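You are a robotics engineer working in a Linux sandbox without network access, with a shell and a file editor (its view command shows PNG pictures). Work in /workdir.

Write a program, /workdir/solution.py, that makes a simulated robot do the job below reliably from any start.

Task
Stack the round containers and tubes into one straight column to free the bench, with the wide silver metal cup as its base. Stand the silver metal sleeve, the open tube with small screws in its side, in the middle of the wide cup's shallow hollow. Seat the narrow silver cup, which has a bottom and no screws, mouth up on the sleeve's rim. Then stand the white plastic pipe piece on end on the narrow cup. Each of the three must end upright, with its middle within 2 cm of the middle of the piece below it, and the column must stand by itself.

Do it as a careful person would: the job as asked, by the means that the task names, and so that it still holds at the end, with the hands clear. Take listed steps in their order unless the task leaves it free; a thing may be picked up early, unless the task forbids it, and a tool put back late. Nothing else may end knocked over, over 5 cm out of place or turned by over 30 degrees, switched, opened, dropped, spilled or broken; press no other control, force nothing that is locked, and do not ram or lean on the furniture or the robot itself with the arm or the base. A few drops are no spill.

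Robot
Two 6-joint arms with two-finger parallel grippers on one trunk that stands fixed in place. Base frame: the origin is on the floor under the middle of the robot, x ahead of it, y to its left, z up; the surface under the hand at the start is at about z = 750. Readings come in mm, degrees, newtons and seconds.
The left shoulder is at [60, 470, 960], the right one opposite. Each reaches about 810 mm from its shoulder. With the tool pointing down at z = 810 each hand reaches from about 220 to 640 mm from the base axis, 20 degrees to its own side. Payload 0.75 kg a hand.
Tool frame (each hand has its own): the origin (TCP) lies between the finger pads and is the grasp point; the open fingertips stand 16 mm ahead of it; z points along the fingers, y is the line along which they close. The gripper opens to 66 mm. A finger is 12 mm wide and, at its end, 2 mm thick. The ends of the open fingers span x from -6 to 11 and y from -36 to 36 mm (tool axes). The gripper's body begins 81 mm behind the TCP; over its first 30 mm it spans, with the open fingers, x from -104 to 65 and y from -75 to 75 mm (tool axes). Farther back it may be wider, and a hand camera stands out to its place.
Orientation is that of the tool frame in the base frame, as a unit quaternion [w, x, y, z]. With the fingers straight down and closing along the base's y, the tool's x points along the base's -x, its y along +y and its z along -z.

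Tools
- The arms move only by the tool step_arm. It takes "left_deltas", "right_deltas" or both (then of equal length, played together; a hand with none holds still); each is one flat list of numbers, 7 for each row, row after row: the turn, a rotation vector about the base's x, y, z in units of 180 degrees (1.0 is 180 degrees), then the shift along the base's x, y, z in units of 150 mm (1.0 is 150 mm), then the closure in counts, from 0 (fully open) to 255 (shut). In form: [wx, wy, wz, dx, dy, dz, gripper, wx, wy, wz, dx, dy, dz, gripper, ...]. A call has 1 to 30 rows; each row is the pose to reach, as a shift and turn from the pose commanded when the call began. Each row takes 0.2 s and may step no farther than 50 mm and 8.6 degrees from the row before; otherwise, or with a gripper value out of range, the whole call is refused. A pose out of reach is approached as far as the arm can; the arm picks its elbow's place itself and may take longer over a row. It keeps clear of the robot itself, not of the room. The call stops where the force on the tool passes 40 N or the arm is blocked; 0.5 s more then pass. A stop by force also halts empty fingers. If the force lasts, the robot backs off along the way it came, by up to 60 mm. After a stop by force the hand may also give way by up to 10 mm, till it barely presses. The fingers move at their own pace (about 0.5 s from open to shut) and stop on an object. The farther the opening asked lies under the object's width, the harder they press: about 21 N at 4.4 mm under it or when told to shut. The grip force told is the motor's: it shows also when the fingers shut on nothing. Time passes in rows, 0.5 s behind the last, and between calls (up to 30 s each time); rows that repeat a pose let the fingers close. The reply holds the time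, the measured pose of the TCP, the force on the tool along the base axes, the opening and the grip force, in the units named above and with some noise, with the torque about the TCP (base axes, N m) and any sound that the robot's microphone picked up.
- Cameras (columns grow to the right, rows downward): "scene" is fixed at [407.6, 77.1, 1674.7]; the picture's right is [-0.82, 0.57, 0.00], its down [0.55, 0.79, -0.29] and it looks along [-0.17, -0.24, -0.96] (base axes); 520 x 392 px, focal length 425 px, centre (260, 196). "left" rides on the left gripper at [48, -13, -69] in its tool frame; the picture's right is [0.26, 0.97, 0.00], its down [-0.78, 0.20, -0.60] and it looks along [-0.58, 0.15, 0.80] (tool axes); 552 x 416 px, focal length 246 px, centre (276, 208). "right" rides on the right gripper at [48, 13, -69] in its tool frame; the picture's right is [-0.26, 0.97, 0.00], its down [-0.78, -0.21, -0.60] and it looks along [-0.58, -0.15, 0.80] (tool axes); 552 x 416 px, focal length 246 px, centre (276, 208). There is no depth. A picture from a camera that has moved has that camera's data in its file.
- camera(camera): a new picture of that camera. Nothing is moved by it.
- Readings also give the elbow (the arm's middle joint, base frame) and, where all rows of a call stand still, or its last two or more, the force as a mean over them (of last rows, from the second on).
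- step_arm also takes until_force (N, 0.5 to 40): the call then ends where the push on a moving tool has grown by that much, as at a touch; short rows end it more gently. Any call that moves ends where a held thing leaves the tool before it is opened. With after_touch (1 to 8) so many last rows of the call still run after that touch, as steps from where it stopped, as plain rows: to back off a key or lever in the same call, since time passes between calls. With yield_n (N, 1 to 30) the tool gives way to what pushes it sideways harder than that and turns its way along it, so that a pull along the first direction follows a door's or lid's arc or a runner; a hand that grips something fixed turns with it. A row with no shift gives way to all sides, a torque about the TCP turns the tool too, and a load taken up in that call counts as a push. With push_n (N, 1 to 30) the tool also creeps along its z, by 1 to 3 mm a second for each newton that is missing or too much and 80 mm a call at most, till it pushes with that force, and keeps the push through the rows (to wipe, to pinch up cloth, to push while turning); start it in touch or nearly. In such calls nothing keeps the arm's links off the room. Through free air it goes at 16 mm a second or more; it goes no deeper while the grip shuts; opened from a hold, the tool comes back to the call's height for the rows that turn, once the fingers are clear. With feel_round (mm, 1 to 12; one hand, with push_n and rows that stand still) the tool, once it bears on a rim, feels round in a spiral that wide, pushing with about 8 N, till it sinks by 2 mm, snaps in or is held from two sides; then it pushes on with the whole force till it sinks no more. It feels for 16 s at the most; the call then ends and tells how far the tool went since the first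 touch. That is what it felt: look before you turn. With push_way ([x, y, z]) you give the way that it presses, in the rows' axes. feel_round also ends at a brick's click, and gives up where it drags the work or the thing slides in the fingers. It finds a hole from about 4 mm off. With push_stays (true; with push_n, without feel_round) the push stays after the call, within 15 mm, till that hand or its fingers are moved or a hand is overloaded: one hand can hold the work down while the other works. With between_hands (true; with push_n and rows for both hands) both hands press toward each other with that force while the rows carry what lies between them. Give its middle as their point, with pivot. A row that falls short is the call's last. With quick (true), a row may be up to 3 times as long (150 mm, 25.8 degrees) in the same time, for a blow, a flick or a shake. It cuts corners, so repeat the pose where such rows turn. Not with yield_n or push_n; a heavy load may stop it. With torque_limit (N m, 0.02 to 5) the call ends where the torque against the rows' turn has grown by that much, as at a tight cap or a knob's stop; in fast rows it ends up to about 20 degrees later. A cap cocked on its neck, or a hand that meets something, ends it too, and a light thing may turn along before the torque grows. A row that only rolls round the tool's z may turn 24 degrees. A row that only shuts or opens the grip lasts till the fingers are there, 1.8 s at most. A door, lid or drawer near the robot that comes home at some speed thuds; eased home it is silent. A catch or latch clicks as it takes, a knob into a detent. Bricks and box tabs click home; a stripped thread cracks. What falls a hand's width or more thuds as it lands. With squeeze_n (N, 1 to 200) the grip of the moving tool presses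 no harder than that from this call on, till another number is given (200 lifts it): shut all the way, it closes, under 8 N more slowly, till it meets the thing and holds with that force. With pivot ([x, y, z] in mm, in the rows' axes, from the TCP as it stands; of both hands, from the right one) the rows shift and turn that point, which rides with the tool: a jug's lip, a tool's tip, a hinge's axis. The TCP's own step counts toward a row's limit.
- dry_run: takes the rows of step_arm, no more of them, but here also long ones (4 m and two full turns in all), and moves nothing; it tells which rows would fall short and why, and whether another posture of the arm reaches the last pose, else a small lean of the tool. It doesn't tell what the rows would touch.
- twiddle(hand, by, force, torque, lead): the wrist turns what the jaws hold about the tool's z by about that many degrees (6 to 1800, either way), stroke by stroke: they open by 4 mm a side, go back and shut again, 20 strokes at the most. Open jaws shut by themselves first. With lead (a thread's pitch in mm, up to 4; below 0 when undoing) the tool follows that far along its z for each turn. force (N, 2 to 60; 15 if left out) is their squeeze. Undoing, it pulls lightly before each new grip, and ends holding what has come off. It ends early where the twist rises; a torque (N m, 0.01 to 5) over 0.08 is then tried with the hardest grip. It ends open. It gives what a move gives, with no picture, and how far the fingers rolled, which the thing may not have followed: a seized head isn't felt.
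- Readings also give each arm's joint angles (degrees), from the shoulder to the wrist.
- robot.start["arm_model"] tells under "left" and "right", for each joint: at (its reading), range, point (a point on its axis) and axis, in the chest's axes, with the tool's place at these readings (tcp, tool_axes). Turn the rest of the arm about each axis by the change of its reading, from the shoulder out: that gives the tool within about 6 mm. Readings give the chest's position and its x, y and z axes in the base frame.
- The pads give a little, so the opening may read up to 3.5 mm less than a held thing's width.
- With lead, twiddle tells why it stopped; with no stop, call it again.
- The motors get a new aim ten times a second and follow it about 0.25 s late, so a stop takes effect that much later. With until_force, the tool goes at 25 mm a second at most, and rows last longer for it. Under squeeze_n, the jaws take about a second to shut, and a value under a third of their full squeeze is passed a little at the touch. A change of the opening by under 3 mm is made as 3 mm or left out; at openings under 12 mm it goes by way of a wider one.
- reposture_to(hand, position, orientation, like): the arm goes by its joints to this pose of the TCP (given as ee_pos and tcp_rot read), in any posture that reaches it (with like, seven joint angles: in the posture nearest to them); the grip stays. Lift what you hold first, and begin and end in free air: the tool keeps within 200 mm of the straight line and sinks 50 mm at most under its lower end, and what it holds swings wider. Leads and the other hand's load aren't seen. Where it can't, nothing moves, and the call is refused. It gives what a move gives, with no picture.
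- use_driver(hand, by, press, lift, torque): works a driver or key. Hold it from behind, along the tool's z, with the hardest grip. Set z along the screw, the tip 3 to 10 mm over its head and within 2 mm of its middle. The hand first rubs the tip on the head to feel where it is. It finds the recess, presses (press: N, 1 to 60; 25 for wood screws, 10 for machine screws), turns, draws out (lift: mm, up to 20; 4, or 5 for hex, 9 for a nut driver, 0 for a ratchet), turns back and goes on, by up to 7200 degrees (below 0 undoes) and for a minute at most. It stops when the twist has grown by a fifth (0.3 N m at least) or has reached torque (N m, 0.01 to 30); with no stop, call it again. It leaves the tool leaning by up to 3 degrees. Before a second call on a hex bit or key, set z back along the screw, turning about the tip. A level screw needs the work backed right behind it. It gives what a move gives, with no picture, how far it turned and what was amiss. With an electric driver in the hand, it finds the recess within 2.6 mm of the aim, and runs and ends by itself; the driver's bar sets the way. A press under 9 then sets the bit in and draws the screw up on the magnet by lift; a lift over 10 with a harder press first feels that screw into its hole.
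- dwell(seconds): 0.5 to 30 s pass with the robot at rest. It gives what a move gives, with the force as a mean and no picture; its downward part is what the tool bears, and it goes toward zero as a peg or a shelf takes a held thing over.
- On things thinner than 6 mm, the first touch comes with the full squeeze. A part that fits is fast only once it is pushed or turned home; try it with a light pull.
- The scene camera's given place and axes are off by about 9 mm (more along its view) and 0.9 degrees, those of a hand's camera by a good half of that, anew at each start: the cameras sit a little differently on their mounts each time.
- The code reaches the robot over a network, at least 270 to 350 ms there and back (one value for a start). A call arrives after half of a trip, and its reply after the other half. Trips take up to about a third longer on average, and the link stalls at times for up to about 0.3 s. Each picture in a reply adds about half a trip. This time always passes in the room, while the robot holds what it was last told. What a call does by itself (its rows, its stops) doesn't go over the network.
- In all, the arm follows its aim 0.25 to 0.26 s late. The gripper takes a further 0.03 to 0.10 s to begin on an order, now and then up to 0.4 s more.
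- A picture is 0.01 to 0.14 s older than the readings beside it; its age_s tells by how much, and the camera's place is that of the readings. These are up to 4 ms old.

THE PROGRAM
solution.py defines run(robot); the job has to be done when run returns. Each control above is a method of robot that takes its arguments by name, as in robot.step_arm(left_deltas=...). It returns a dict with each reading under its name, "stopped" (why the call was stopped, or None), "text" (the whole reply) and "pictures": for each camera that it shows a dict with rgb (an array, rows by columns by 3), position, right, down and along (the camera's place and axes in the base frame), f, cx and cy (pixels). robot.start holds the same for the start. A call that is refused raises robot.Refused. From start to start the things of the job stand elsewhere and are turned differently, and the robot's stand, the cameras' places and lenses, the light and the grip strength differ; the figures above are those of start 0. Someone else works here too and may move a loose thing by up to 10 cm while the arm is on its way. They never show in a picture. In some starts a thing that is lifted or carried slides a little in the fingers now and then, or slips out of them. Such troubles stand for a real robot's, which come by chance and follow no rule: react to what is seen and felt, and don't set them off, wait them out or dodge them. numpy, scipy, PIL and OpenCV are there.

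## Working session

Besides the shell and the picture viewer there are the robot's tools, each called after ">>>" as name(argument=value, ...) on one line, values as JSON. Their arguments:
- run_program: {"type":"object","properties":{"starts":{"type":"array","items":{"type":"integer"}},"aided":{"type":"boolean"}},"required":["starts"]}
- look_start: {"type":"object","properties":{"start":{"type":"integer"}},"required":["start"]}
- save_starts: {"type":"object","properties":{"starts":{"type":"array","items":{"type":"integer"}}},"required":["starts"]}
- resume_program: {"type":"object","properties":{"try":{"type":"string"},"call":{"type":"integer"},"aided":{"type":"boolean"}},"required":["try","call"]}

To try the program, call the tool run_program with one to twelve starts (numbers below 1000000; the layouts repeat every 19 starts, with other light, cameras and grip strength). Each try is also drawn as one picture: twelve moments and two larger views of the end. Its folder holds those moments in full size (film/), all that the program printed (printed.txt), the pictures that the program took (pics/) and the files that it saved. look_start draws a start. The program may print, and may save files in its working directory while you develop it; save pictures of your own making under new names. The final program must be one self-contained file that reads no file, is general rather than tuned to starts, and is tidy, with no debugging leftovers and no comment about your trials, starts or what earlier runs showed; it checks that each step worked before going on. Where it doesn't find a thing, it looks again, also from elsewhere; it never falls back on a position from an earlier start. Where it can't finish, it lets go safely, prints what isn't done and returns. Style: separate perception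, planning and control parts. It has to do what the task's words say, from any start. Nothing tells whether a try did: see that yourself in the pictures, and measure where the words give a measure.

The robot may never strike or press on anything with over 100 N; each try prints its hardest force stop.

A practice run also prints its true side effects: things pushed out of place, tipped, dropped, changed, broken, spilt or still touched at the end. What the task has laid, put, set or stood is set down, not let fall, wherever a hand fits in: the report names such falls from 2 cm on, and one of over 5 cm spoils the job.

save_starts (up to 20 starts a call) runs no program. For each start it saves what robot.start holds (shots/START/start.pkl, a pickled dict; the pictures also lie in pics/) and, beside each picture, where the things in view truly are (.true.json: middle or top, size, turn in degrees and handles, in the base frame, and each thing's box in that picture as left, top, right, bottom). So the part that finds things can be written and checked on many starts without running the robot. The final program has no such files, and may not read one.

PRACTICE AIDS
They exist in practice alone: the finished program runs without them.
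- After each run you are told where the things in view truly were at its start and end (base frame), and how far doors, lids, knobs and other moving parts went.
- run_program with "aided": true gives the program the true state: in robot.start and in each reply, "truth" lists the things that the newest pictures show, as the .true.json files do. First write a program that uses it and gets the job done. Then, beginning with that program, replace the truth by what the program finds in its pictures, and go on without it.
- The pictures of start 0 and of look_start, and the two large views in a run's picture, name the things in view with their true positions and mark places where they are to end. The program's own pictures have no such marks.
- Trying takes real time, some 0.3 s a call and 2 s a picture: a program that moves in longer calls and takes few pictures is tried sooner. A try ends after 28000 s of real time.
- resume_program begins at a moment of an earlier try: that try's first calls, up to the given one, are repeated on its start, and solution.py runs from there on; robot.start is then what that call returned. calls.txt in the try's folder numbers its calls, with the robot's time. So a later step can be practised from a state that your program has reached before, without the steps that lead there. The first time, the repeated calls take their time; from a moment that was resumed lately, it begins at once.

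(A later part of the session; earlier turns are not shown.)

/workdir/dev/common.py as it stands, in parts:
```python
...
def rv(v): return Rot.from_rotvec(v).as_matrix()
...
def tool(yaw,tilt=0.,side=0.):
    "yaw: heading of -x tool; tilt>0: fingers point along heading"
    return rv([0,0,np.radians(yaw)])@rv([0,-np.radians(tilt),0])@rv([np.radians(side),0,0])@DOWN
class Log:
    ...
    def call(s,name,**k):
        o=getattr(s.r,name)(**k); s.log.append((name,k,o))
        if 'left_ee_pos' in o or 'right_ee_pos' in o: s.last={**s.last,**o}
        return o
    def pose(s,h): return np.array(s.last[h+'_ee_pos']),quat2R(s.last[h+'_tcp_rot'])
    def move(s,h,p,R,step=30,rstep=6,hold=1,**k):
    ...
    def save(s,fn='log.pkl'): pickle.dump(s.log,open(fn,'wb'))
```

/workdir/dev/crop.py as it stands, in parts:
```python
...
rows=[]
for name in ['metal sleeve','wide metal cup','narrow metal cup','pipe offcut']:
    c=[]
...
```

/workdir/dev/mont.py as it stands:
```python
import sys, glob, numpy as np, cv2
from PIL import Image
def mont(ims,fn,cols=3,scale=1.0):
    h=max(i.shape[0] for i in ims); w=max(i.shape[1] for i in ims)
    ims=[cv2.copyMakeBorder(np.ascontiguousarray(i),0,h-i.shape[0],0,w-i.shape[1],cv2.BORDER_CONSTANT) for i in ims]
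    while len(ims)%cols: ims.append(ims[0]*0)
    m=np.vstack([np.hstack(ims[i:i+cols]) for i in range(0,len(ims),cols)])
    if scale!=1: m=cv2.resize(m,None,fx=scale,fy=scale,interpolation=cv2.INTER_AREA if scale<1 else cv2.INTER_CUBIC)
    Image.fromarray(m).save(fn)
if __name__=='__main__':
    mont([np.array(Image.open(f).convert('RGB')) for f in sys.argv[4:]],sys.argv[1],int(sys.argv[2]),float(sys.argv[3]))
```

View /workdir/dev/m.png

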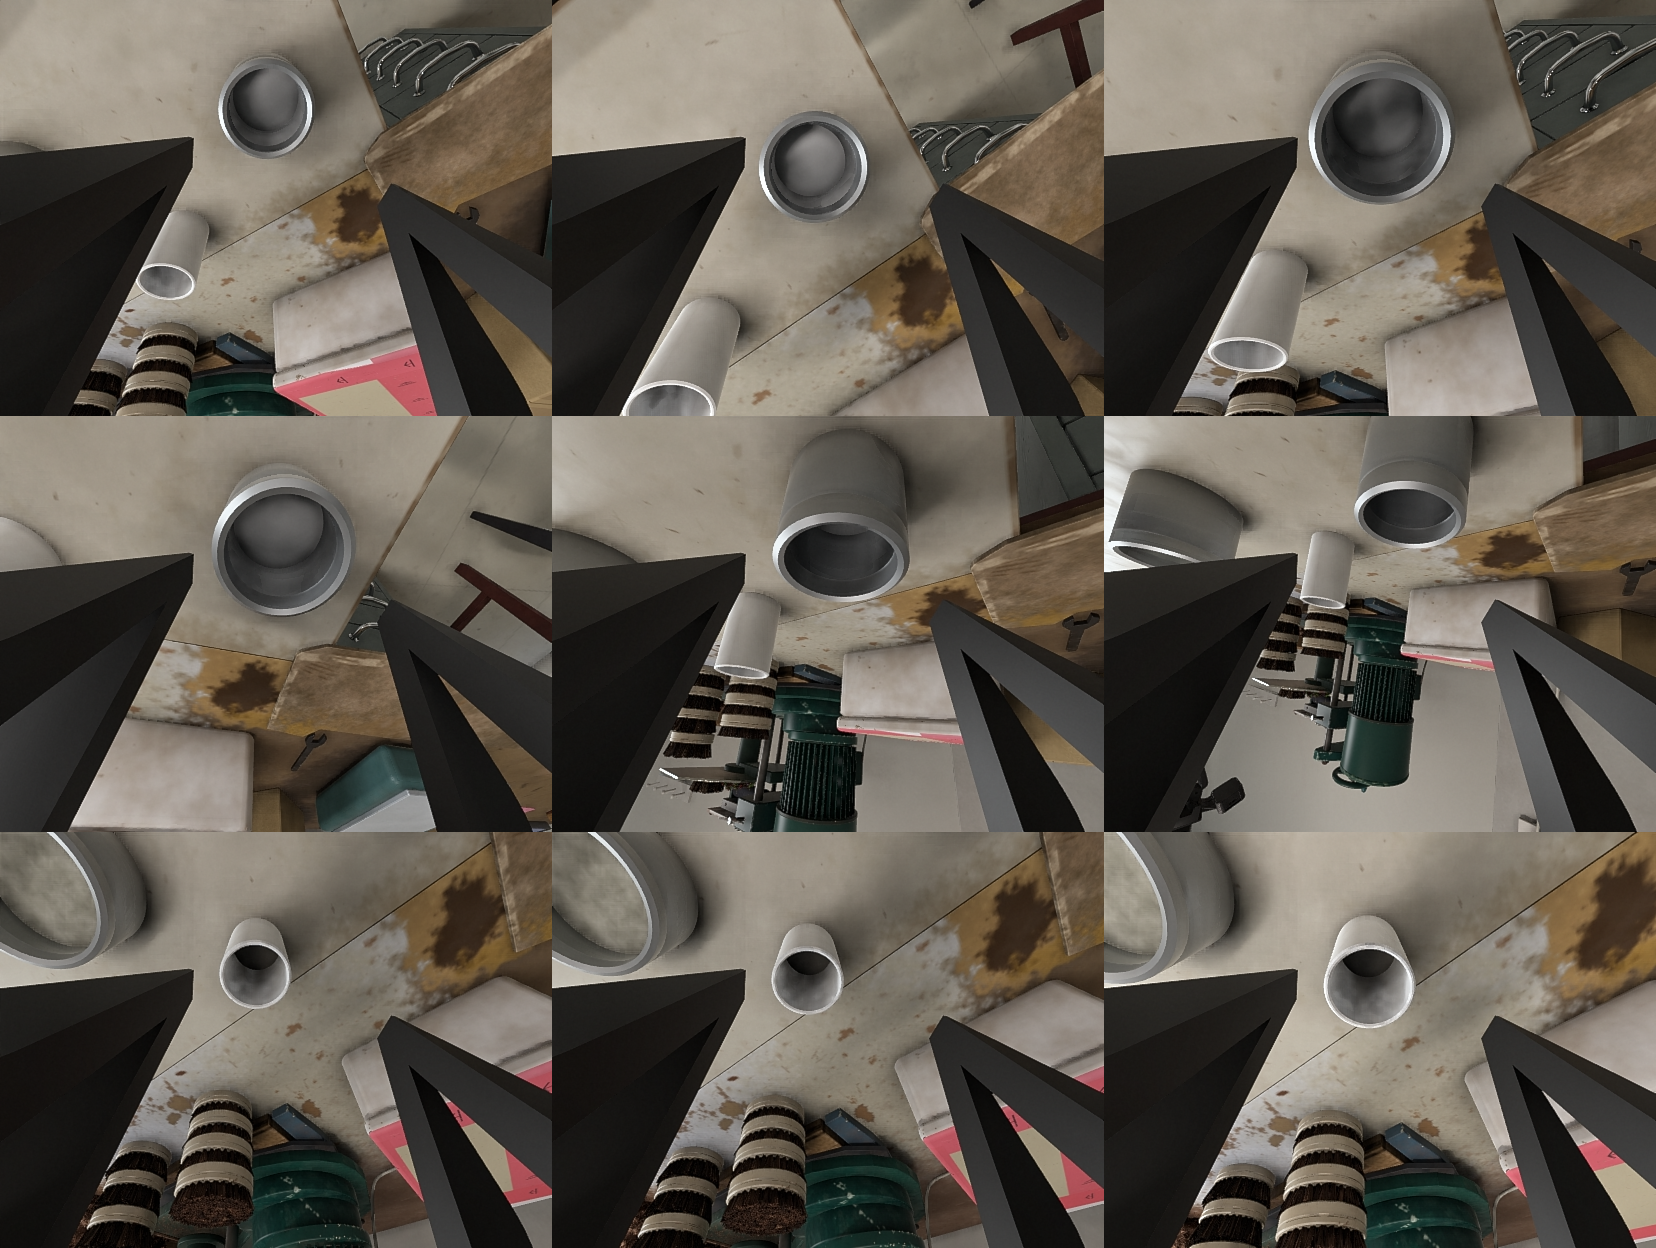

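```bash
cd /workdir; cat >> dev/common.py <<'E'
def proj(pic,P):
    d=np.asarray(P,float)-pic['position']; z=d@pic['along']
    return np.stack([pic['cx']+pic['f']*(d@pic['right'])/z,pic['cy']+pic['f']*(d@pic['down'])/z],-1)
E
python3 - <<'E'
import sys; sys.path.insert(0,'dev')
from mont import *
from common import *
import pickle
log=pickle.load(open('runs/002_start0/log.pkl','rb'))
P=[o for n,k,o in log if n=='camera']
print(P[0]['truth'][:3], P[0]['taken'])
def crop(i,name):
    o=P[i]; pic=list(o['pictures'].values())[0]; im=pic['rgb']
    t=[t for t in o['truth'] if t['name']==name][0]
    c=np.array(t['centre'])+[0,0,15]; cx,cy=proj(pic,c).astype(int); h=int(pic['f']*t['size'][0]/((c-pic['position'])@pic['along'])*0.8)+10
    p=cv2.copyMakeBorder(im,200,200,200,200,cv2.BORDER_CONSTANT)[cy-h+200:cy+h+200,cx-h+200:cx+h+200]
    p=np.clip(255*(p/255.)**0.75,0,255).astype(np.uint8)
    return cv2.resize(p,(500,500),interpolation=cv2.INTER_CUBIC)
mont([crop(i,'narrow metal cup') for i in (1,2,4)]+[crop(i,'metal sleeve') for i in (13,15,16)]+[crop(i,'wide metal cup') for i in (19,20,22)],'dev/m.png')
E
```

```text
[{'name': 'metal sleeve', 'centre': [354.0, -311.0, 781.0], 'size': [56.0, 55.0, 62.0], 'yaw': -118.0, 'tilt': 0, 'foot_top_z': [750.0, 812.0]}, {'name': 'wide metal cup', 'centre': [314.0, -79.0, 783.0], 'size': [91.0, 91.0, 66.0], 'yaw': -104.0, 'tilt': 0, 'foot_top_z': [750.0, 816.0]}, {'name': 'narrow metal cup', 'centre': [372.0, 149.0, 776.0], 'size': [62.0, 62.0, 52.0], 'yaw': -161.0, 'tilt': 0, 'foot_top_z': [750.0, 802.0]}] 
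```

View /workdir/dev/m.png

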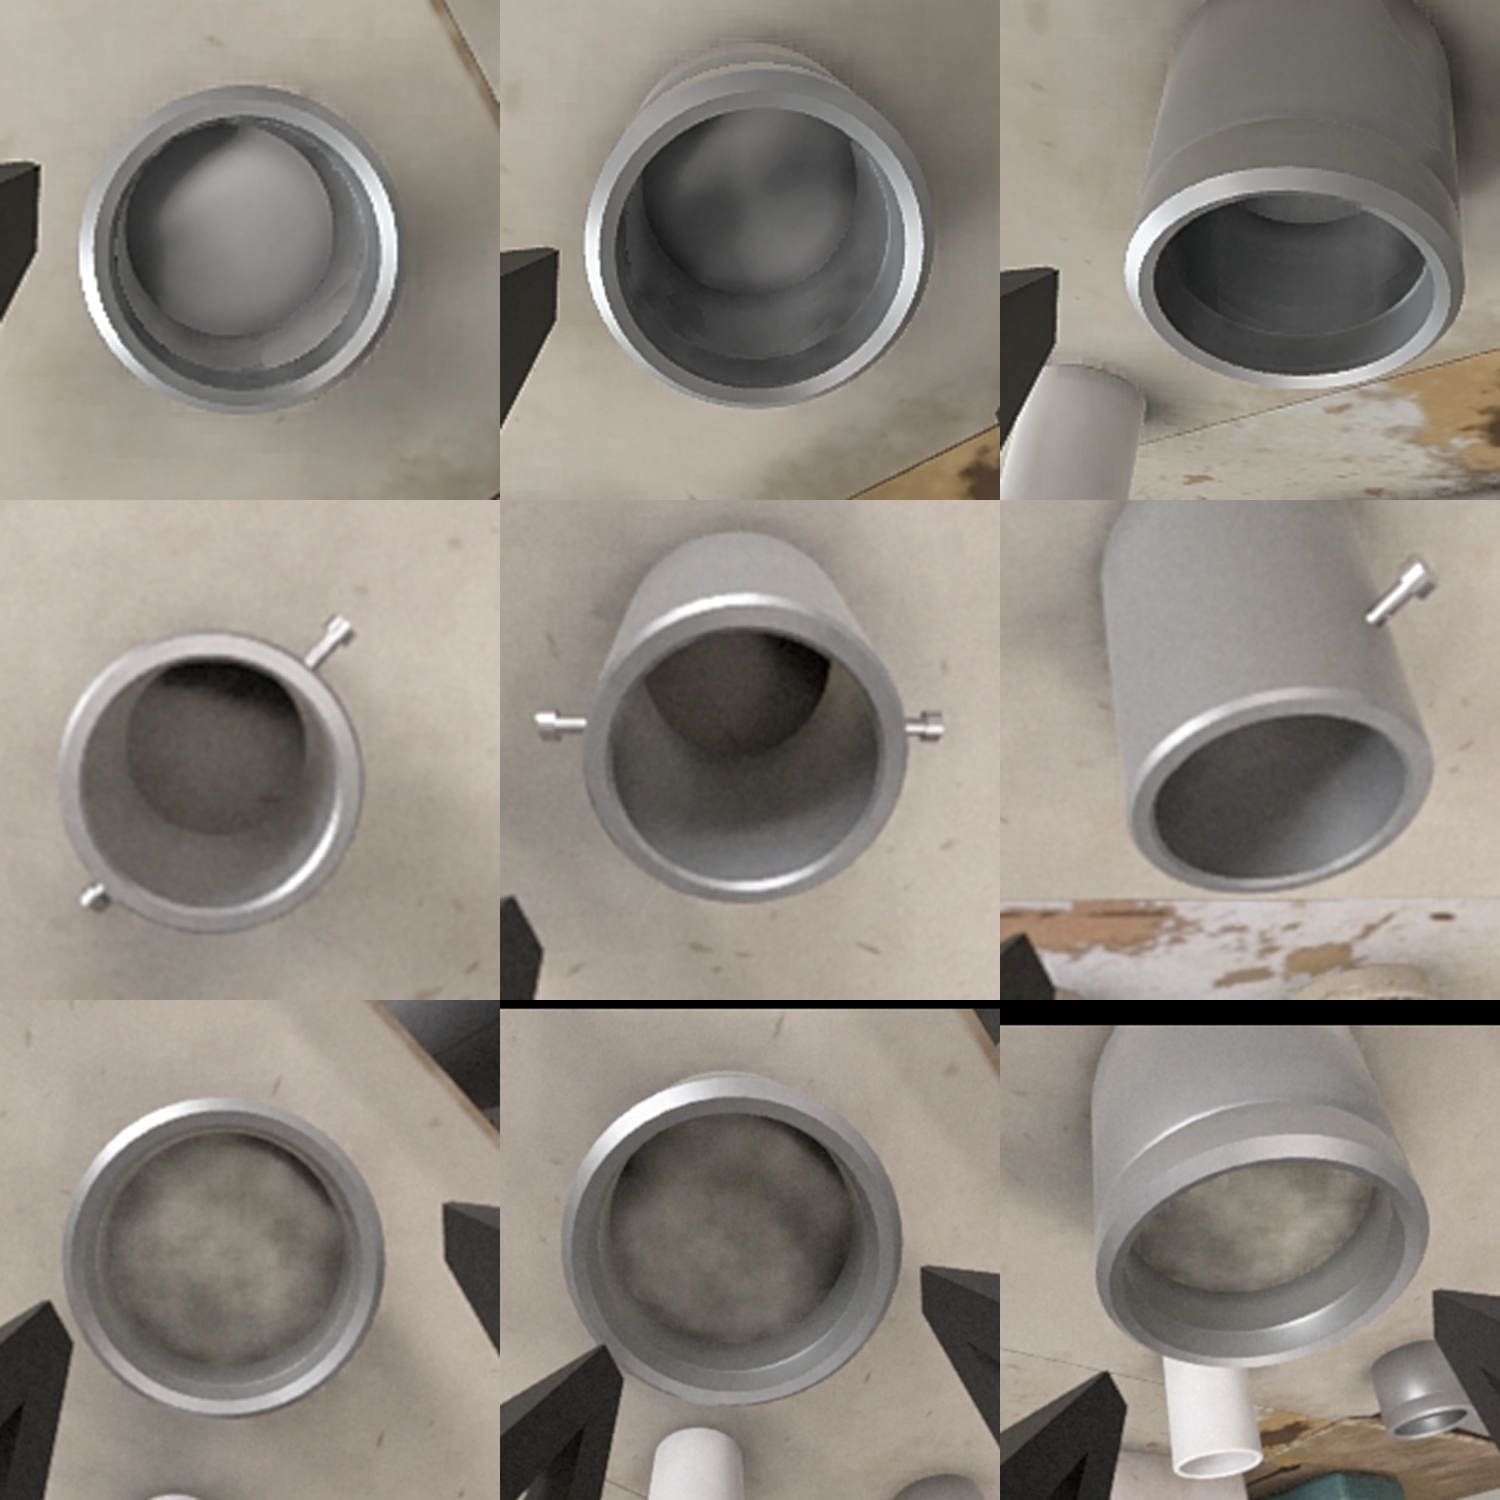

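```bash
cd /workdir; cat > dev/ba.py <<'E'
import sys; sys.path.insert(0,'/workdir/dev')
from common import *
import cv2
from scipy.optimize import least_squares
from scipy.sparse import lil_matrix
def load(run):
    log=pickle.load(open(run+'/log.pkl','rb')); V=[]; last={}
    for n,k,o in log:
        if 'clock' in o: last={**last,**o}
        for c,p in o.get('pictures',{}).items():
            if c!='scene': V.append(dict(cam=c,pic=p,rd=last,R=np.array([p['right'],p['down'],p['along']]).T,t=np.array(p['position'])))
    for v in V:
        u,_,vt=np.linalg.svd(v['R']); v['R']=u@vt
    return log,V
def pr(R,t,X,f=246.4):
    d=(X-t)@R; return d[...,:2]/d[...,2:]*f+[275.5,207.5]
def tracks(V):
    sift=cv2.SIFT_create(3000,contrastThreshold=0.015)
    for v in V:
        g=cv2.cvtColor(v['pic']['rgb'],cv2.COLOR_RGB2GRAY)
        v['g']=g
    for cam in ('left','right'):
        G=[v['g'] for v in V if v['cam']==cam]
        if not G: continue
        m=(np.percentile(G,80,axis=0)<75).astype(np.uint8); m=cv2.dilate(m,np.ones((9,9)))
        for v in V:
            if v['cam']==cam:
                big=cv2.resize(v['g'],None,fx=2,fy=2,interpolation=cv2.INTER_CUBIC)
                k,d=sift.detectAndCompute(big,cv2.resize(1-m,None,fx=2,fy=2))
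                v['kp']=(np.array([p.pt for p in k])-0.25+0.5)/2-0.5; v['d']=d
    par={}
    def find(a):
        while par.setdefault(a,a)!=a: a=par[a]
        return a
    bf=cv2.BFMatcher(); K=np.array([[246.4,0,275.5],[0,246.4,207.5],[0,0,1]])
    for i in range(len(V)):
        for j in range(i+1,len(V)):
            m=[a for a,b in bf.knnMatch(V[i]['d'],V[j]['d'],2) if a.distance<0.7*b.distance]
            if len(m)<15: continue
            a=V[i]['kp'][[x.queryIdx for x in m]]; b=V[j]['kp'][[x.trainIdx for x in m]]
            E,inl=cv2.findEssentialMat(a,b,K,cv2.RANSAC,0.999,0.7)
            if inl is None or inl.sum()<14: continue
            for x,ok in zip(m,inl.ravel()):
                if ok: par[find((i,x.queryIdx))]=find((j,x.trainIdx))
    T={}
    for a in list(par): T.setdefault(find(a),[]).append(a)
    return [t for t in T.values() if len(t)>=3 and len({a[0] for a in t})==len(t)]
def tri(V,t):
    A=np.zeros((3,3)); b=np.zeros(3); D=[]
    for i,k in t:
        v=V[i]; d=v['Rt']@np.r_[(v['kp'][k]-[275.5,207.5])/246.4,1]; d/=np.linalg.norm(d); D.append(d)
        M=np.eye(3)-np.outer(d,d); A+=M; b+=M@v['tt']
    X=np.linalg.solve(A+1e-9*np.eye(3),b); D=np.array(D)
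    if min((X-V[i]['tt'])@V[i]['Rt'][:,2] for i,k in t)<30 or (D@D.T).min()>np.cos(0.08): return None,99
    return X,max(np.linalg.norm(pr(V[i]['Rt'],V[i]['tt'],X)-V[i]['kp'][k]) for i,k in t)
def skew(d):
    S=np.zeros(d.shape[:-1]+(3,3)); S[...,0,1]=-d[...,2];S[...,0,2]=d[...,1];S[...,1,0]=d[...,2];S[...,1,2]=-d[...,0];S[...,2,0]=-d[...,1];S[...,2,1]=d[...,0]; return S
def ba(V,T,thr,scale,it=10):
    import scipy.sparse as sp, scipy.sparse.linalg as sl
    pts=[];ci=[];pi=[];uv=[]
    for t in T:
        X,e=tri(V,t)
        if e<thr:
            for i,k in t: ci.append(i);pi.append(len(pts));uv.append(V[i]['kp'][k])
            pts.append(X)
    X=np.array(pts);ci=np.array(ci);pi=np.array(pi);uv=np.array(uv);n=len(V);N=len(ci)
    for _ in range(it):
        R=np.array([v['Rt'] for v in V])[ci]; t=np.array([v['tt'] for v in V])[ci]
        w=X[pi]-t; d=np.einsum('ni,nij->nj',w,R); r=d[:,:2]/d[:,2:]*246.4+[275.5,207.5]-uv
        Jd=np.zeros((N,2,3)); Jd[:,0,0]=Jd[:,1,1]=246.4/d[:,2]; Jd[:,:,2]=-246.4*d[:,:2]/d[:,2:]**2
        JX=Jd@R.transpose(0,2,1); Jw=JX@skew(w)
        wt=np.sqrt(1/(1+(r**2).sum(1)/scale**2))/0.3
        J=np.concatenate([Jw,-JX,JX],2)*wt[:,None,None]
        cols=np.concatenate([ci[:,None]*6+np.arange(6),6*n+pi[:,None]*3+np.arange(3)],1)
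        Js=sp.csr_matrix((J.ravel(),(np.repeat(np.arange(2*N),9),np.repeat(cols[:,None],2,1).ravel())),shape=(2*N,6*n+X.size))
        pw=np.r_[np.tile([1/0.1**2]*3+[1/15**2]*3,n),np.full(X.size,1e-5)]
        p0=np.r_[np.concatenate([np.r_[Rot.from_matrix(v['Rt']@v['R'].T).as_rotvec(),v['tt']-v['t']] for v in V]),np.zeros(X.size)]
        dx=-sl.spsolve((Js.T@Js+sp.diags(pw)).tocsc(),Js.T@(r*wt[:,None]).ravel()+pw*p0)
        for i,v in enumerate(V): v['Rt']=rv(dx[6*i:6*i+3])@v['Rt']; v['tt']=v['tt']+dx[6*i+3:6*i+6]
        X+=dx[6*n:].reshape(-1,3)
    print(len(X),N,'median res',np.median(np.linalg.norm(r,axis=1)),np.bincount(ci,minlength=n))
    return X,ci,pi,uv,r
def solve(run):
    log,V=load(run); T=tracks(V)
    for v in V: v['Rt']=v['R'].copy(); v['tt']=v['t'].copy()
    ba(V,T,40,8); ba(V,T,10,2); ba(V,T,3,.7); out=ba(V,T,1.5,.5)
    for v in V: v.pop('d')
    pickle.dump((log[0][2],V,out),open(run+'/ba.pkl','wb'))
    return V,out
if __name__=='__main__':
    V,(X,ci,pi,uv,r)=solve(sys.argv[1])
    for v in V:
        print(v['cam'],np.round(v['tt']-v['t'],1),np.round(np.degrees(Rot.from_matrix(v['Rt']@v['R'].T).as_rotvec()),1),v['rd'][v['cam']+'_joint angles'])
    q=uv-[275.5,207.5]; rad=np.linalg.norm(q,axis=1)
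    for a in range(0,340,40):
        m=(rad>a)&(rad<a+40); print(a,m.sum(),np.median((r[m]*q[m]).sum(1)/rad[m]))
E
time python3 dev/ba.py runs/002_start0
```

```text
574 2368 median res 0.17961464335784416 [ 80  91 197  90 151 101  68  49 201 193 201 123 117 100 117 104 115  43
  68  55  37  24  30   0   7   6]
570 2354 median res 0.15263370488486339 [ 80  91 197  90 151 101  66  47 200 191 201 123 116 100 117 104 115  43
  67  53  37  24  29   0   6   5]
567 2345 median res 0.13942650667381287 [ 80  91 196  90 151 101  66  47 198 190 199 123 116 100 117 104 114  43
  66  52  37  24  29   0   6   5]
560 2314 median res 0.1310273763308299 [ 80  91 194  89 151 101  65  46 194 187 195 119 113  98 117 104 113  43
  64  50  37  24  29   0   6   4]
right [-1.4 -6.1  7. ] [4.  0.7 2.1] [25.3, 8.9, 0.0, 79.8, -0.1, 92.0, 25.1]
left [ 4.8  6.  -4.5] [ 1.6 -1.6 -0.6] [60.4, 16.1, 0.0, 69.1, 0.1, 95.4, 60.3]
left [-1.1  1.3 -6.1] [ 2.  -1.4 -1.8] [45.5, 21.8, 0.0, 89.1, 0.1, 69.8, -0.3]
left [-4.8  3.3 -7. ] [ 1.9 -1.2 -1.7] [45.9, 38.5, 0.0, 70.7, 0.0, 90.9, 0.0]
left [-1.7  0.  -6.7] [ 1.8 -1.3 -2.2] [45.8, 27.2, 0.0, 93.5, -0.1, 59.2, -0.3]
left [ 2.5  4.2 -7.6] [ 1.9 -0.9 -2.2] [46.0, 26.9, 0.0, 93.5, -0.1, 59.7, 50.2]
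left [-0.6 -6.8 -3.4] [ 1.8 -1.2 -2.5] [45.4, 11.3, 0.0, 126.5, 0.6, 12.4, -0.8]
left [-1.5 -9.9 -0.2] [ 1.6 -1.1 -2.5] [46.1, 2.0, 0.0, 142.3, 0.8, -10.1, -1.1]
left [-4.1  2.1 -5.6] [ 1.8 -1.7  0.1] [51.1, 60.6, 0.0, 14.2, 0.0, 105.5, 0.6]
left [-4.   2.5 -5.6] [ 1.7 -1.7  0. ] [51.1, 60.1, 0.0, 16.3, 0.0, 104.7, 0.4]
left [-4.   1.8 -5.4] [ 1.8 -1.8 -0.1] [51.4, 65.1, 0.0, 13.1, 0.0, 102.4, 0.3]
left [-0.1  2.8 -5.8] [ 1.9 -1.5 -0.2] [51.7, 66.7, 0.0, 13.6, -0.4, 100.3, 27.3]
left [ 0.1 -6.6 -1.1] [ 1.9 -1.8 -1.7] [51.4, 31.9, 0.0, 86.3, 0.9, 32.2, -1.0]
left [-0.7 -9.8  1.7] [ 1.8 -1.7 -1.9] [51.6, 20.5, 0.0, 106.6, 2.6, 7.3, -2.6]
right [ 2.  -4.   3.7] [3.4 0.8 0.7] [28.2, 1.3, 0.0, 115.8, 0.4, 62.9, -0.5]
right [-0.1 -4.6  3.5] [3.8 1.  0.3] [28.6, 17.7, 0.0, 104.1, -0.3, 78.1, 0.0]
right [ 2.6 -3.5  2.7] [3.2 0.6 0.1] [28.6, 8.3, 0.0, 121.4, 0.0, 50.0, 0.0]
right [ 5.1 -1.1  2.7] [2.6 0.7 0. ] [28.1, 8.1, 0.0, 121.1, 0.1, 50.5, -50.4]
right [ 6.7 -4.4  3.4] [ 2.1  0.  -0.5] [28.4, -8.0, 0.0, 149.5, 2.9, 8.6, -3.4]
right [ 8.1 -5.6  4.3] [ 1.8 -0.1 -0.7] [28.3, -20.7, 0.0, 163.1, -1.2, -7.5, 0.7]
right [-0.3  5.9  9. ] [1.5 2.7 0.5] [56.9, 24.9, 0.0, 81.1, 0.0, 74.4, -0.3]
right [-1.8  1.9  6.8] [2.  2.8 0.6] [57.2, 41.4, 0.0, 62.4, 0.0, 96.2, 0.6]
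right [-0.6  4.2  6.6] [1.6 2.3 0.2] [57.1, 29.4, 0.0, 86.9, -0.1, 64.0, 0.0]
right [0. 0. 0.] [0. 0. 0.] [56.8, 29.0, 0.0, 87.1, 0.2, 64.0, -50.6]
right [-4.3 12.4  3.8] [ 0.9  0.5 -1.9] [57.2, 11.8, 0.0, 122.0, 0.0, 16.1, -0.3]
right [-1.  14.1  4. ] [ 0.6 -0.  -2.1] [56.9, 2.0, 0.0, 137.7, 1.3, -5.3, -1.3]
0 210 -0.017241997304649773
40 519 0.001051398585534652
80 565 0.010080396479290332
120 430 -0.003803646019661733
160 287 0.0023394069816031673
200 176 0.006663379128407225
240 106 -0.002555971067063215
280 21 0.002729896259077938
320 0 nan
numpy/_core/fromnumeric.py:3860: RuntimeWarning: Mean of empty slice.
  return _methods._mean(a, axis=axis, dtype=dtype,
numpy/_core/_methods.py:144: RuntimeWarning: invalid value encountered in scalar divide
  ret = ret.dtype.type(ret / rcount)

real	0m39.024s
user	0m47.065s
sys	0m1.189s
```

```bash
cd /workdir; cat > dev/prof.py <<'E'
import sys; sys.path.insert(0,'/workdir/dev')
from ba import *
from mont import mont
from scipy.ndimage import map_coordinates, gaussian_filter
run=sys.argv[1]
st,V,(X,ci,pi,uv,r)=pickle.load(open(run+'/ba.pkl','rb'))
T={t['name']:t for t in st['truth']}
for v in V:
    g=np.log(v['g'].astype(float)+8); v['gx']=gaussian_filter(g,0.7,order=(0,1)); v['gy']=gaussian_filter(g,0.7,order=(1,0))
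th=np.linspace(0,2*np.pi,120,endpoint=False)
def circ(c,n,r,dz=0):
    R=rv([n[0],n[1],0]); return c+np.c_[r*np.cos(th),r*np.sin(th),dz+0*th]@R.T
def samp(v,P):
    u=pr(v['Rt'],v['tt'],P); t=np.roll(u,-1,0)-np.roll(u,1,0); n=np.c_[t[:,1],-t[:,0]]; n/=np.linalg.norm(n,axis=1)[:,None]
    return u,n
def edge(v,u,n):
    co=[u[...,1],u[...,0]]
    return map_coordinates(v['gx'],co,order=3 ,prefilter=False)*n[...,0]+map_coordinates(v['gy'],co,order=3,prefilter=False)*n[...,1]
views={'narrow metal cup':[2,3,4,5,6,7],'pipe offcut':[8,9,10,11,12,13],'metal sleeve':[14,15,16,17,18,19],'wide metal cup':[20,21,22,24]}
R0={'narrow metal cup':24.5,'pipe offcut':21.5,'metal sleeve':23,'wide metal cup':38}
from scipy.optimize import minimize
out={}
# table plane
m=(abs(X[:,2]-750)<25)&(X[:,0]<600)&(abs(X[:,1]+50)<300); Q=X[m]
w=np.ones(len(Q))
for s in (10,5,2,1,1,.5,.5):
    co=np.linalg.lstsq(np.c_[Q[:,:2]-[380,-50],np.ones(len(Q))]*w[:,None],Q[:,2]*w,rcond=None)[0]; e=np.c_[Q[:,:2]-[380,-50],np.ones(len(Q))]@co-Q[:,2]; w=1/(1+(e/s)**2)
print('plane',co,np.median(abs(e)),len(Q)); nrm=np.array([co[1],-co[0]])
for name,vs in views.items():
    c=np.array(T[name]['centre']); c[2]=T[name]['foot_top_z'][1]+co[2]-750+co[:2]@(c[:2]-[380,-50])
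    def sc(p):
        s=0
        for i in vs:
            u,n=samp(V[i],circ(p[:3],nrm,p[3])); s+=np.clip(edge(V[i],u,n),-.15,.15).mean()
        return -s
    best=sorted((sc(np.r_[c+[a,b,d],R0[name]]),a,b,d) for a in range(-12,13,2) for b in range(-12,13,2) for d in range(-6,7,2))
    res=min((minimize(sc,np.r_[c+b[1:],R0[name]],method='Nelder-Mead',options=dict(initial_simplex=np.r_[c+b[1:],R0[name]]+np.r_[np.zeros((1,4)),np.eye(4)],xatol=.01)) for b in best[:3]),key=lambda r:r.fun)
    print(name,res.x.round(2),res.fun,c); out[name]=res.x
A=np.array([out[n][:3] for n in views]); B=np.array([[*T[n]['centre'][:2],T[n]['foot_top_z'][1]] for n in views])
for i in range(4):
    for j in range(i): print(i,j,np.linalg.norm(A[i]-A[j]),np.linalg.norm(B[i]-B[j]))
print('heights',[(a[2]-co[2]-co[:2]@(a[:2]-[380,-50])).round(2) for a in A])
import matplotlib; matplotlib.use('Agg'); import matplotlib.pyplot as plt
fig,ax=plt.subplots(1,4,figsize=(16,10))
for a,(name,vs) in zip(ax,views.items()):
    p=out[name]; rr=np.arange(p[3]-6,p[3]+10,.15); zz=np.arange(-25,4,.25); H=np.zeros((len(zz),len(rr)))
    for iz,z in enumerate(zz):
        for ir,r_ in enumerate(rr):
            for i in vs:
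                u,n=samp(V[i],circ(p[:3],nrm,r_,z)); H[iz,ir]+=np.sqrt(abs(edge(V[i],u,n))).mean()
    a.imshow(H,origin='lower',extent=[rr[0],rr[-1],zz[0],zz[-1]]); a.set_title(name); a.grid(alpha=.2)
plt.tight_layout(); plt.savefig('dev/m.png',dpi=90)
pickle.dump((out,nrm),open(run+'/rims.pkl','wb'))
E
python3 -c "import matplotlib; print(matplotlib.__version__)"; time python3 dev/prof.py runs/002_start0
```

```text
plane [ 1.30736465e-03 -7.22526309e-03  7.57349317e+02] 0.8648941204938865 365
narrow metal cup [372.58 157.53 809.64  24.17] -0.1755433689905941 [372.        149.        807.9010309]
pipe offcut [434.51  28.11 834.58   1.34] -0.474100223765954 [434.          -2.         832.07310223]
metal sleeve [ 359.81 -307.36  819.93   20.92] -0.12461081371274485 [ 354.         -311.          821.20111936]
wide metal cup [316.5  -71.48 822.72  40.31] -0.10332471029117979 [314.         -79.         823.47256373]
1 0 145.62117288018925 164.84538210092512
2 0 465.1787097158081 460.46063892584783
2 1 344.0012975161712 319.4526568992658
3 0 236.13354766761518 235.6777460856243
3 1 154.86729262990653 142.86357128393507
3 2 239.8435368656872 235.457002444183
heights [np.float64(53.8), np.float64(77.73), np.float64(60.75), np.float64(65.3)]Traceback (most recent call last):
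  File "<string>", line 1, in <module>
    import matplotlib; print(matplotlib.__version__)
    ^^^^^^^^^^^^^^^^^
ModuleNotFoundError: No module named 'matplotlib'
Traceback (most recent call last):
  File "/workdir/dev/prof.py", line 43, in <module>
    import matplotlib; matplotlib.use('Agg'); import matplotlib.pyplot as plt
    ^^^^^^^^^^^^^^^^^
ModuleNotFoundError: No module named 'matplotlib'

real	0m4.087s
user	0m3.963s
sys	0m0.157s
```

```bash
cd /workdir; python3 - <<'E'
import json
for s in range(19):
    T={}
    for c in ('scene','left','right'):
        for t in json.load(open(f'shots/{s}/pics/000_{c}.true.json'))['things']:
            T[(t['name'],tuple(t['centre']))]=t
    o=[]
    for (n,c),t in T.items():
        if any(k in n for k in ['cup','sleeve','pipe','screw']): continue
        if c[0]<700 and ('brush' not in n or t['foot_top_z'][1] in (886,934)): o.append(f"{n[:8]}{[int(x) for x in c]}{t.get('size') if 'brush' not in n else ''}")
    print(s,' '.join(o))
E
cat dev/common.py > solution.py; cat >> solution.py <<'E'
def run(robot):
    L=Log(robot); rng=np.random.default_rng(0)
    T={t['name']:t for t in robot.start['truth']}
    try:
        L.move('right',[250,-400,1080],tool(0)); 
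        for h in ('left','right'):
            sh=np.array([60,470 if h=='left' else -470])
            for n in ['narrow metal cup','pipe offcut','metal sleeve','wide metal cup']:
                c=np.array(T[n]['centre']); top=T[n]['foot_top_z'][1]
                az=np.degrees(np.arctan2(*(c[:2]-sh)[::-1])); dist=np.linalg.norm(c[:2]-sh)
                if dist>650: continue
                t0=max(0,(dist-560)*0.3)
                for k,(yaw,tilt,dz,back) in enumerate(((az,t0,150,0),(az,t0,90,0),(az+20,t0+10,55,0),(az-20,t0+10,55,0),(az,t0+5,45,0),(az,35,70,30),(az,45,110,60))):
                    R=tool(yaw,tilt); p=np.array([c[0],c[1],top+dz])-back*np.array([np.cos(np.radians(yaw)),np.sin(np.radians(yaw)),0])
                    o=L.move(h,p,R,hold=2)
                    o=L.call('camera',camera=h)
            # small steps
            az=-50 if h=='left' else 50
            L.move(h,[380,np.sign(sh[1])*80,930],tool(az,20),hold=2)
            ex=np.array([np.cos(np.radians(az)),np.sin(np.radians(az)),0]); ey=np.array([-ex[1],ex[0],0]); ez=np.array([0,0,1.])
            if h=='left':
              for nm,e in (('lat',ey),('rad',ex),('z',ez)):
                p0,R0=L.pose(h); cum=0
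                for d in [2]*5+[-2]*10+[2]*6:
                    o=L.call('step_arm',**{h+'_deltas':[0,0,0,*map(float,e*d/150),0]}); cum+=d
                    p,R=L.pose(h); print(nm,cum,np.round([(p-p0)@ex,(p-p0)@ey,(p-p0)@ez],1),np.round(np.degrees(Rot.from_matrix(R@R0.T).as_rotvec()),1),o[h+'_wrist_force'])
            L.move(h,[250,np.sign(sh[1])*400,1080],tool(0))
        L.call('camera',camera='scene')
    finally:
        L.save()
E
```

```text
0 rough br[596, -369, 911] trimmed [586, -184, 869] fibre wa[663, -519, 779]None
1 rough br[596, -319, 911] trimmed [586, -134, 869]
2 trimmed [586, -134, 869] rough br[596, -319, 911]
3 trimmed [586, -134, 869] rough br[596, -319, 911]
4 trimmed [586, -134, 869] rough br[596, -319, 911]
5 trimmed [586, -234, 869] rough br[596, -419, 911] packing [699, -171, 758][38.0, 127.0, 16.0]
6 trimmed [636, -184, 869]
7 trimmed [586, -134, 869] rough br[596, -319, 911]
8 trimmed [536, -134, 869] rough br[546, -319, 911] packing [649, -71, 758][38.0, 127.0, 16.0] small sp[600, 318, 752][26.0, 108.0, 5.0]
9 trimmed [636, -184, 869] rough br[646, -369, 911]
10 trimmed [586, -184, 869] rough br[596, -369, 911]
11 trimmed [636, -234, 869] rough br[646, -419, 911]
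12 trimmed [586, -134, 869] rough br[596, -319, 911]
13 trimmed [586, -234, 869] rough br[596, -419, 911] packing [699, -171, 758][38.0, 127.0, 16.0]
14 trimmed [636, -184, 869] rough br[646, -369, 911]
15 trimmed [586, -184, 869] rough br[596, -369, 911]
16 trimmed [586, -134, 869] rough br[596, -319, 911] cardboar[520, 473, 752][458.0, 167.0, 5.0] small sp[649, 318, 752][26.0, 108.0, 5.0]
17 trimmed [586, -184, 869] rough br[596, -369, 911] packing [699, -121, 758][38.0, 127.0, 16.0] cardboar[520, 423, 752][458.0, 167.0, 5.0]
18 trimmed [536, -134, 869] rough br[546, -319, 911] small sp[599, 318, 752][26.0, 108.0, 5.0] cardboar[470, 473, 752][458.0, 167.0, 5.0] packing [649, -71, 758][38.0, 127.0, 16.0]
```

>>> run_program(starts=[8], aided=true)

```text
start 8: the program ran to its end; ended at 218 s after 167 calls; force stops 0; side effects: none; picture: runs/003_start8/film.png
truly, at the start (base frame, mm): metal sleeve middle [381.0, -64.0, 781.0], turned -132.0 degrees; wide metal cup middle [249.0, -40.0, 783.0], turned -129.0 degrees; narrow metal cup middle [399.0, 146.0, 776.0], turned 24.0 degrees; pipe offcut middle [413.0, 46.0, 787.0], turned 44.0 degrees; rear set screw middle [407.0, -88.0, 790.0], turned to 0.0 degrees (shut 0.0, open 360.0); front set screw middle [355.0, -41.0, 790.0], turned to 0.0 degrees (shut 0.0, open 360.0); trimmed brush middle [536.0, -134.0, 869.0], turned 21.0 degrees; trimmed brush middle [535.0, -135.0, 835.0], turned -16.0 degrees; rough brush middle [546.0, -319.0, 911.0], turned 60.0 degrees; trimmed brush middle [536.0, -137.0, 801.0], turned -53.0 degrees; rough brush middle [544.0, -320.0, 865.0], turned 10.0 degrees; trimmed brush middle [535.0, -138.0, 767.0], turned -90.0 degrees; rough brush middle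 [542.0, -321.0, 819.0], turned -40.0 degrees; rough brush middle [539.0, -322.0, 773.0], turned -90.0 degrees; packing strip middle [649.0, -71.0, 758.0], turned -90.0 degrees; small spanner middle [600.0, 318.0, 752.0], turned -89.0 degrees
truly, at the end (base frame, mm): metal sleeve middle [381.0, -64.0, 781.0], turned -132.0 degrees; wide metal cup middle [249.0, -40.0, 783.0], turned -129.0 degrees; narrow metal cup middle [399.0, 146.0, 776.0], turned 24.0 degrees; pipe offcut middle [413.0, 46.0, 787.0], turned 44.0 degrees; rough brush middle [546.0, -319.0, 911.0], turned 60.0 degrees; rough brush middle [544.0, -320.0, 865.0], turned 10.0 degrees; rough brush middle [542.0, -321.0, 819.0], turned -40.0 degrees; cardboard sheet middle [470.0, 473.0, 752.0], turned -90.0 degrees; rough brush middle [539.0, -322.0, 773.0], turned -90.0 degrees; clamp screw middle [672.0, -287.0, 1052.0], turned to 180.0 degrees (shut 0.0, open 180.0); fibre wad middle [493.0, -563.0, 754.0]; trimmed brush middle [536.0, -134.0, 869.0], turned 21.0 degrees; fibre wad middle [531.0, -522.0, 755.0]; fibre wad middle [483.0, -612.0, 754.0]
truly, parts that move: rear set screw turns from 0 (shut) to 360 (open) degrees: 0 at the start, 0 to 0 on the way, 0 at the end; front set screw turns from 0 (shut) to 360 (open) degrees: 0 at the start, 0 to 0 on the way, 0 at the end; clamp screw turns from 0 (shut) to 180 (open) degrees: 180 at the start, 180 to 180 on the way, 180 at the end
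.7, 6.4]
z -2 [4.2 0.2 4.5] [-0.6 -0.4 -0.1] [3.0, -3.5, 6.4]
z -4 [3.1 0.1 2.5] [-0.4 -0.3  0.1] [2.7, -3.3, 6.5]
z -6 [ 3.9 -0.   0.9] [-0.4 -0.3  0.1] [2.1, -3.0, 7.4]
z -8 [ 3.9  0.1 -0.9] [-0.4 -0.3  0.1] [1.6, -2.9, 7.6]
z -10 [ 4.1  0.1 -3.3] [-0.6 -0.4  0.1] [1.8, -3.2, 6.6]
z -8 [ 3.8  0.1 -3.9] [-0.4 -0.3  0.1] [2.2, -3.2, 4.8]
z -6 [ 3.   0.3 -4.5] [-0.2 -0.1  0.1] [-3.9, 4.1, -0.4]
z -4 [ 2.2  0.3 -5. ] [-0.   0.   0.1] [-3.4, 4.1, -0.7]
z -2 [ 1.1  0.2 -5.2] [0.2 0.2 0.2] [-6.9, 9.2, -3.9]
z 0 [ 0.5  0.1 -5.4] [0.4 0.3 0.1] [-7.4, 8.4, -4.6]
z 2 [ 0.5  0.3 -4.2] [0.6 0.5 0.1] [-8.4, 9.3, -6.1]
left err [ 4.6 -3.8  6.3] [ 0.5 -0.1  0. ] F [3.0, -2.5, -7.7] None [] 152.0
right err [ 1.8 -2.5 -4.5] [-0.3  0.5 -0.2] F [-15.4, -22.6, -6.5] None [] 156.7
right err [ -1.4  -0.8 -16.6] [-1.2  0.7  0.3] F [14.5, 19.5, 2.8] None [] 158.9
right err [-4.1  0.8 -8.7] [-0.   1.3  0.6] F [16.5, 20.9, -3.1] None [] 161.6
right err [ 3.8 -1.1 17.9] [-0.6 -2.3 -0.3] F [-0.9, -1.6, 0.8] None [] 164.7
right err [-2.6  1.3  7.2] [ 0.8  0.1 -0.3] F [-14.3, -18.9, -0.5] None [] 167.3
right err [ -1.2  -0.2 -21.3] [-2.2  1.5  0.4] F [12.0, 18.1, -3.6] None [] 169.5
right err [2.4 1.5 3.9] [ 0.3 -0.5  0. ] F [12.0, 14.3, -2.5] None [] 171.9
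right err [-0.8  0.5 19.2] [ 1.6 -1.3 -0.1] F [-16.4, -17.8, -6.7] None [] 175.2
right err [0.3 0.4 3.8] [ 0.3 -0.3 -0.2] F [2.0, 2.2, 7.5] None [] 177.7
right err [ -1.8  -3.2 -21.6] [-2.2  1.8  0.2] F [12.8, 17.1, -3.3] None [] 180.3
right err [ 0.8 -3.  -4.1] [-1.6 -1.   0.1] F [1.2, -0.5, -8.8] None [] 183.5
right err [ 0.   4.6 21.7] [ 2.2 -0.6 -0.2] F [-6.1, -6.7, 1.9] None [] 186.1
right err [  0.6  -1.7 -14.1] [-1.5  1.3 -0.2] F [10.1, 12.4, -5.6] None [] 188.9
right err [2.7 1.2 3.2] [ 0.3 -0.6  0.1] F [9.2, 12.0, -4.1] None [] 191.3
right err [ 0.6 -0.8 11.6] [ 1.7 -0.7 -0.3] F [-6.5, -17.9, -5.1] None [] 194.7
right err [0.  1.6 4. ] [ 0.4 -0.  -0.1] F [1.4, 1.6, 6.5] None [] 197.1
right err [ -2.9  -2.8 -18.4] [-2.4  0.9  0.5] F [7.5, 16.9, -4.3] None [] 199.7
right err [ 0.7 -2.7 -3.5] [-1.4 -1.3 -0.2] F [0.2, 0.5, -9.0] None [] 202.8
right err [-1.3  4.4 18.1] [ 2.1  0.1 -0. ] F [-7.9, -14.9, -1.4] None [] 205.4
right err [ 0.3  0.2 -9.9] [-1.3  0.8  0.3] F [4.2, 14.1, -5.1] None [] 208.2
right err [2.4 0.  1.6] [ 0.2 -0.  -0.4] F [5.8, 13.7, -3.5] None [] 210.3
right err [-4.   0.5  7.7] [ 1.1 -0.7  0.2] F [-11.2, -12.7, -2.6] None [] 213.4
right err [ 4.7  3.1 -0.7] [-0.6  0.3  0.1] F [3.4, 2.4, -6.2] None [] 217.1
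```

```bash
cd /workdir; grep -E '^(lat|rad|z) ' runs/003_start8/printed.txt; time python3 dev/ba.py runs/003_start8 2>&1 | head -12
```

```text
lat 2 [ 0.3  1.8 -0.2] [0.1 0.1 0.1] [-11.4, 11.6, -1.8]
lat 4 [ 0.7  4.  -0.3] [0.2 0.  0.1] [-9.3, 10.5, -1.5]
lat 6 [ 0.5  5.9 -0.3] [ 0.1 -0.   0.1] [-8.5, 9.1, -1.1]
lat 8 [ 0.8  8.1 -0.2] [ 0.1 -0.   0.2] [-6.5, 6.7, -0.2]
lat 10 [ 1.   9.6 -0.1] [ 0.1 -0.   0.2] [-7.7, 7.7, 0.4]
lat 8 [ 1.1  9.7 -0.1] [-0.   0.   0.2] [-5.0, 7.0, 1.2]
lat 6 [ 1.1  8.5 -0.2] [-0.   0.   0.2] [-5.9, 7.7, -0.3]
lat 4 [ 1.4  6.5 -0.2] [-0.   0.   0.2] [-4.5, 6.3, 0.7]
lat 2 [ 1.4  4.8 -0.1] [ 0.1 -0.   0.1] [-6.2, 8.7, -1.6]
lat 0 [1.8 2.6 0. ] [ 0.1 -0.   0.1] [-4.7, 7.0, 0.6]
lat -2 [ 1.5  0.6 -0.1] [ 0.1 -0.   0.1] [-4.9, 8.3, -0.3]
lat -4 [ 1.9 -1.5 -0.3] [ 0.1 -0.   0.1] [-3.7, 7.2, -0.7]
lat -6 [ 1.7 -3.4 -0.2] [-0.   0.   0.2] [-5.2, 6.8, 0.8]
lat -8 [ 1.7 -5.3  0. ] [ 0.1 -0.   0.2] [-4.4, 7.2, -0.5]
lat -10 [ 2.  -7.1 -0.2] [ 0.1 -0.   0.1] [-5.5, 7.5, 0.1]
lat -8 [ 2.  -7.3 -0.3] [ 0.1 -0.   0.1] [-2.6, 4.0, 1.7]
lat -6 [ 1.9 -6.  -0.4] [ 0.1 -0.   0.1] [-3.8, 3.8, 1.9]
lat -4 [ 2.2 -3.9 -0.4] [ 0.1 -0.   0.1] [-3.1, 1.8, 1.9]
lat -2 [ 2.3 -1.9 -0.5] [ 0.1 -0.   0.1] [-4.2, 3.7, 0.0]
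lat 0 [ 2.  -0.4 -0.5] [ 0.1 -0.   0.1] [-4.2, 3.3, 0.2]
lat 2 [ 2.1  1.7 -0.6] [ 0.1 -0.   0.1] [-3.0, 0.5, 1.2]
rad 2 [0.  0.5 0. ] [0. 0. 0.] [-11.5, 11.6, -2.1]
rad 4 [2.2 0.8 0.1] [ 0.   0.1 -0. ] [-12.8, 14.5, -3.4]
rad 6 [ 3.5  0.8 -0.1] [ 0.   0.1 -0. ] [-12.4, 14.5, -2.3]
rad 8 [ 5.8  0.9 -0.1] [ 0.   0.1 -0. ] [-11.9, 14.3, -3.3]
rad 10 [ 7.1  1.1 -0.2] [ 0.   0.1 -0. ] [-13.2, 14.9, -3.2]
rad 8 [7.4 1.1 0. ] [ 0.   0.1 -0. ] [-6.7, 7.0, -0.8]
rad 6 [ 7.4  1.1 -0.1] [ 0.   0.1 -0. ] [2.4, -4.7, 4.2]
rad 4 [ 5.7  1.1 -1.9] [0.4 0.2 0.1] [6.6, -8.4, 5.2]
rad 2 [ 3.4  1.2 -5.5] [0.6 0.5 0.1] [8.1, -11.3, 3.0]
rad 0 [ 1.3  1.1 -8.1] [ 0.9  0.8 -0. ] [8.6, -12.6, 0.9]
rad -2 [ -0.5   1.2 -10.9] [ 1.1  0.9 -0. ] [12.0, -14.0, 1.6]
rad -4 [ -3.    1.2 -14.1] [1.3 1.2 0. ] [13.5, -16.1, 0.4]
rad -6 [ -5.3   1.2 -14.8] [1.3 1.2 0. ] [13.4, -16.4, -1.4]
rad -8 [ -7.6   1.1 -14.3] [1.3 1.2 0. ] [13.6, -15.8, -0.3]
rad -10 [ -9.8   1.1 -14.1] [1.3 1.2 0. ] [13.2, -15.7, -1.0]
rad -8 [ -9.8   1.2 -14. ] [1.3 1.2 0. ] [2.9, -2.0, -4.5]
rad -6 [ -9.2   1.3 -13.4] [ 1.3  1.1 -0. ] [-3.4, 4.8, -7.9]
rad -4 [ -7.2   1.2 -10.6] [ 1.   0.8 -0. ] [-6.8, 7.3, -6.5]
rad -2 [-5.2  1.2 -8.2] [ 0.8  0.6 -0. ] [-7.3, 9.2, -5.6]
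rad 0 [-3.2  1.4 -4.5] [0.5 0.4 0. ] [-8.8, 11.0, -4.5]
rad 2 [-0.8  1.3 -1.3] [0.1 0.1 0. ] [-12.5, 13.7, -4.4]
z 2 [0.9 0.  1.7] [0. 0. 0.] [-11.1, 13.1, -3.4]
z 4 [0.9 0.  2.9] [ 0.   0.1 -0. ] [-11.2, 13.1, -5.1]
z 6 [0.3 0.  2.9] [0.3 0.4 0. ] [-10.6, 11.9, -5.0]
z 8 [0.4 0.  4.3] [0.3 0.4 0. ] [-9.5, 10.2, -5.4]
z 10 [0.9 0.  5.7] [0.3 0.4 0. ] [-8.4, 10.9, -5.9]
z 8 [1.2 0.  6. ] [0.3 0.4 0. ] [-1.9, 2.6, 1.2]
z 6 [ 2.1 -0.   6.3] [0.2 0.2 0. ] [-0.3, 0.6, 2.6]
z 4 [3.  0.1 6.7] [-0.1  0.  -0. ] [2.2, -3.0, 4.4]
z 2 [ 3.9 -0.   6.6] [-0.2 -0.2 -0. ] [0.6, -1.5, 5.5]
z 0 [4.  0.1 5.6] [-0.3 -0.2 -0. ] [3.3, -3.7, 6.4]
z -2 [4.2 0.2 4.5] [-0.6 -0.4 -0.1] [3.0, -3.5, 6.4]
z -4 [3.1 0.1 2.5] [-0.4 -0.3  0.1] [2.7, -3.3, 6.5]
z -6 [ 3.9 -0.   0.9] [-0.4 -0.3  0.1] [2.1, -3.0, 7.4]
z -8 [ 3.9  0.1 -0.9] [-0.4 -0.3  0.1] [1.6, -2.9, 7.6]
z -10 [ 4.1  0.1 -3.3] [-0.6 -0.4  0.1] [1.8, -3.2, 6.6]
z -8 [ 3.8  0.1 -3.9] [-0.4 -0.3  0.1] [2.2, -3.2, 4.8]
z -6 [ 3.   0.3 -4.5] [-0.2 -0.1  0.1] [-3.9, 4.1, -0.4]
z -4 [ 2.2  0.3 -5. ] [-0.   0.   0.1] [-3.4, 4.1, -0.7]
z -2 [ 1.1  0.2 -5.2] [0.2 0.2 0.2] [-6.9, 9.2, -3.9]
z 0 [ 0.5  0.1 -5.4] [0.4 0.3 0.1] [-7.4, 8.4, -4.6]
z 2 [ 0.5  0.3 -4.2] [0.6 0.5 0.1] [-8.4, 9.3, -6.1]
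1803 10007 median res 0.23960648344655014 [ 97 117 286 287 177 249 282 193 209 238 274 176 209 243 177 307 209 243
  87 210 244 184 280 190 224 132  63 203  92 141 268 355 227 206 317 252
 345 210 255 138 177 205  80 126 169 178  62 158 138  41  77]
1777 9857 median res 0.21305288764431823 [ 95 117 282 285 174 247 277 191 207 232 265 174 205 236 169 300 203 239
  80 206 237 176 276 185 221 132  62 199  86 138 267 353 223 204 318 249
 343 208 254 138 177 202  80 124 169 178  62 158 138  40  76]
1729 9632 median res 0.19068518737357865 [ 93 115 275 283 170 246 275 189 205 224 257 172 203 229 164 296 198 233
  78 205 232 173 271 179 216 126  62 195  87 136 263 344 218 197 309 240
 334 205 249 133 174 195  74 118 167 174  57 154 131  35  74]
1644 9057 median res 0.17233286941430995 [ 90 103 261 267 160 228 260 176 186 209 241 164 192 209 150 276 186 216
  72 194 219 162 249 170 204 118  61 182  77 126 254 329 210 185 295 231
 320 195 233 130 166 186  71 111 152 162  50 146 123  32  68]
real	5m23.663s
user	6m8.728s
sys	0m5.286s
```

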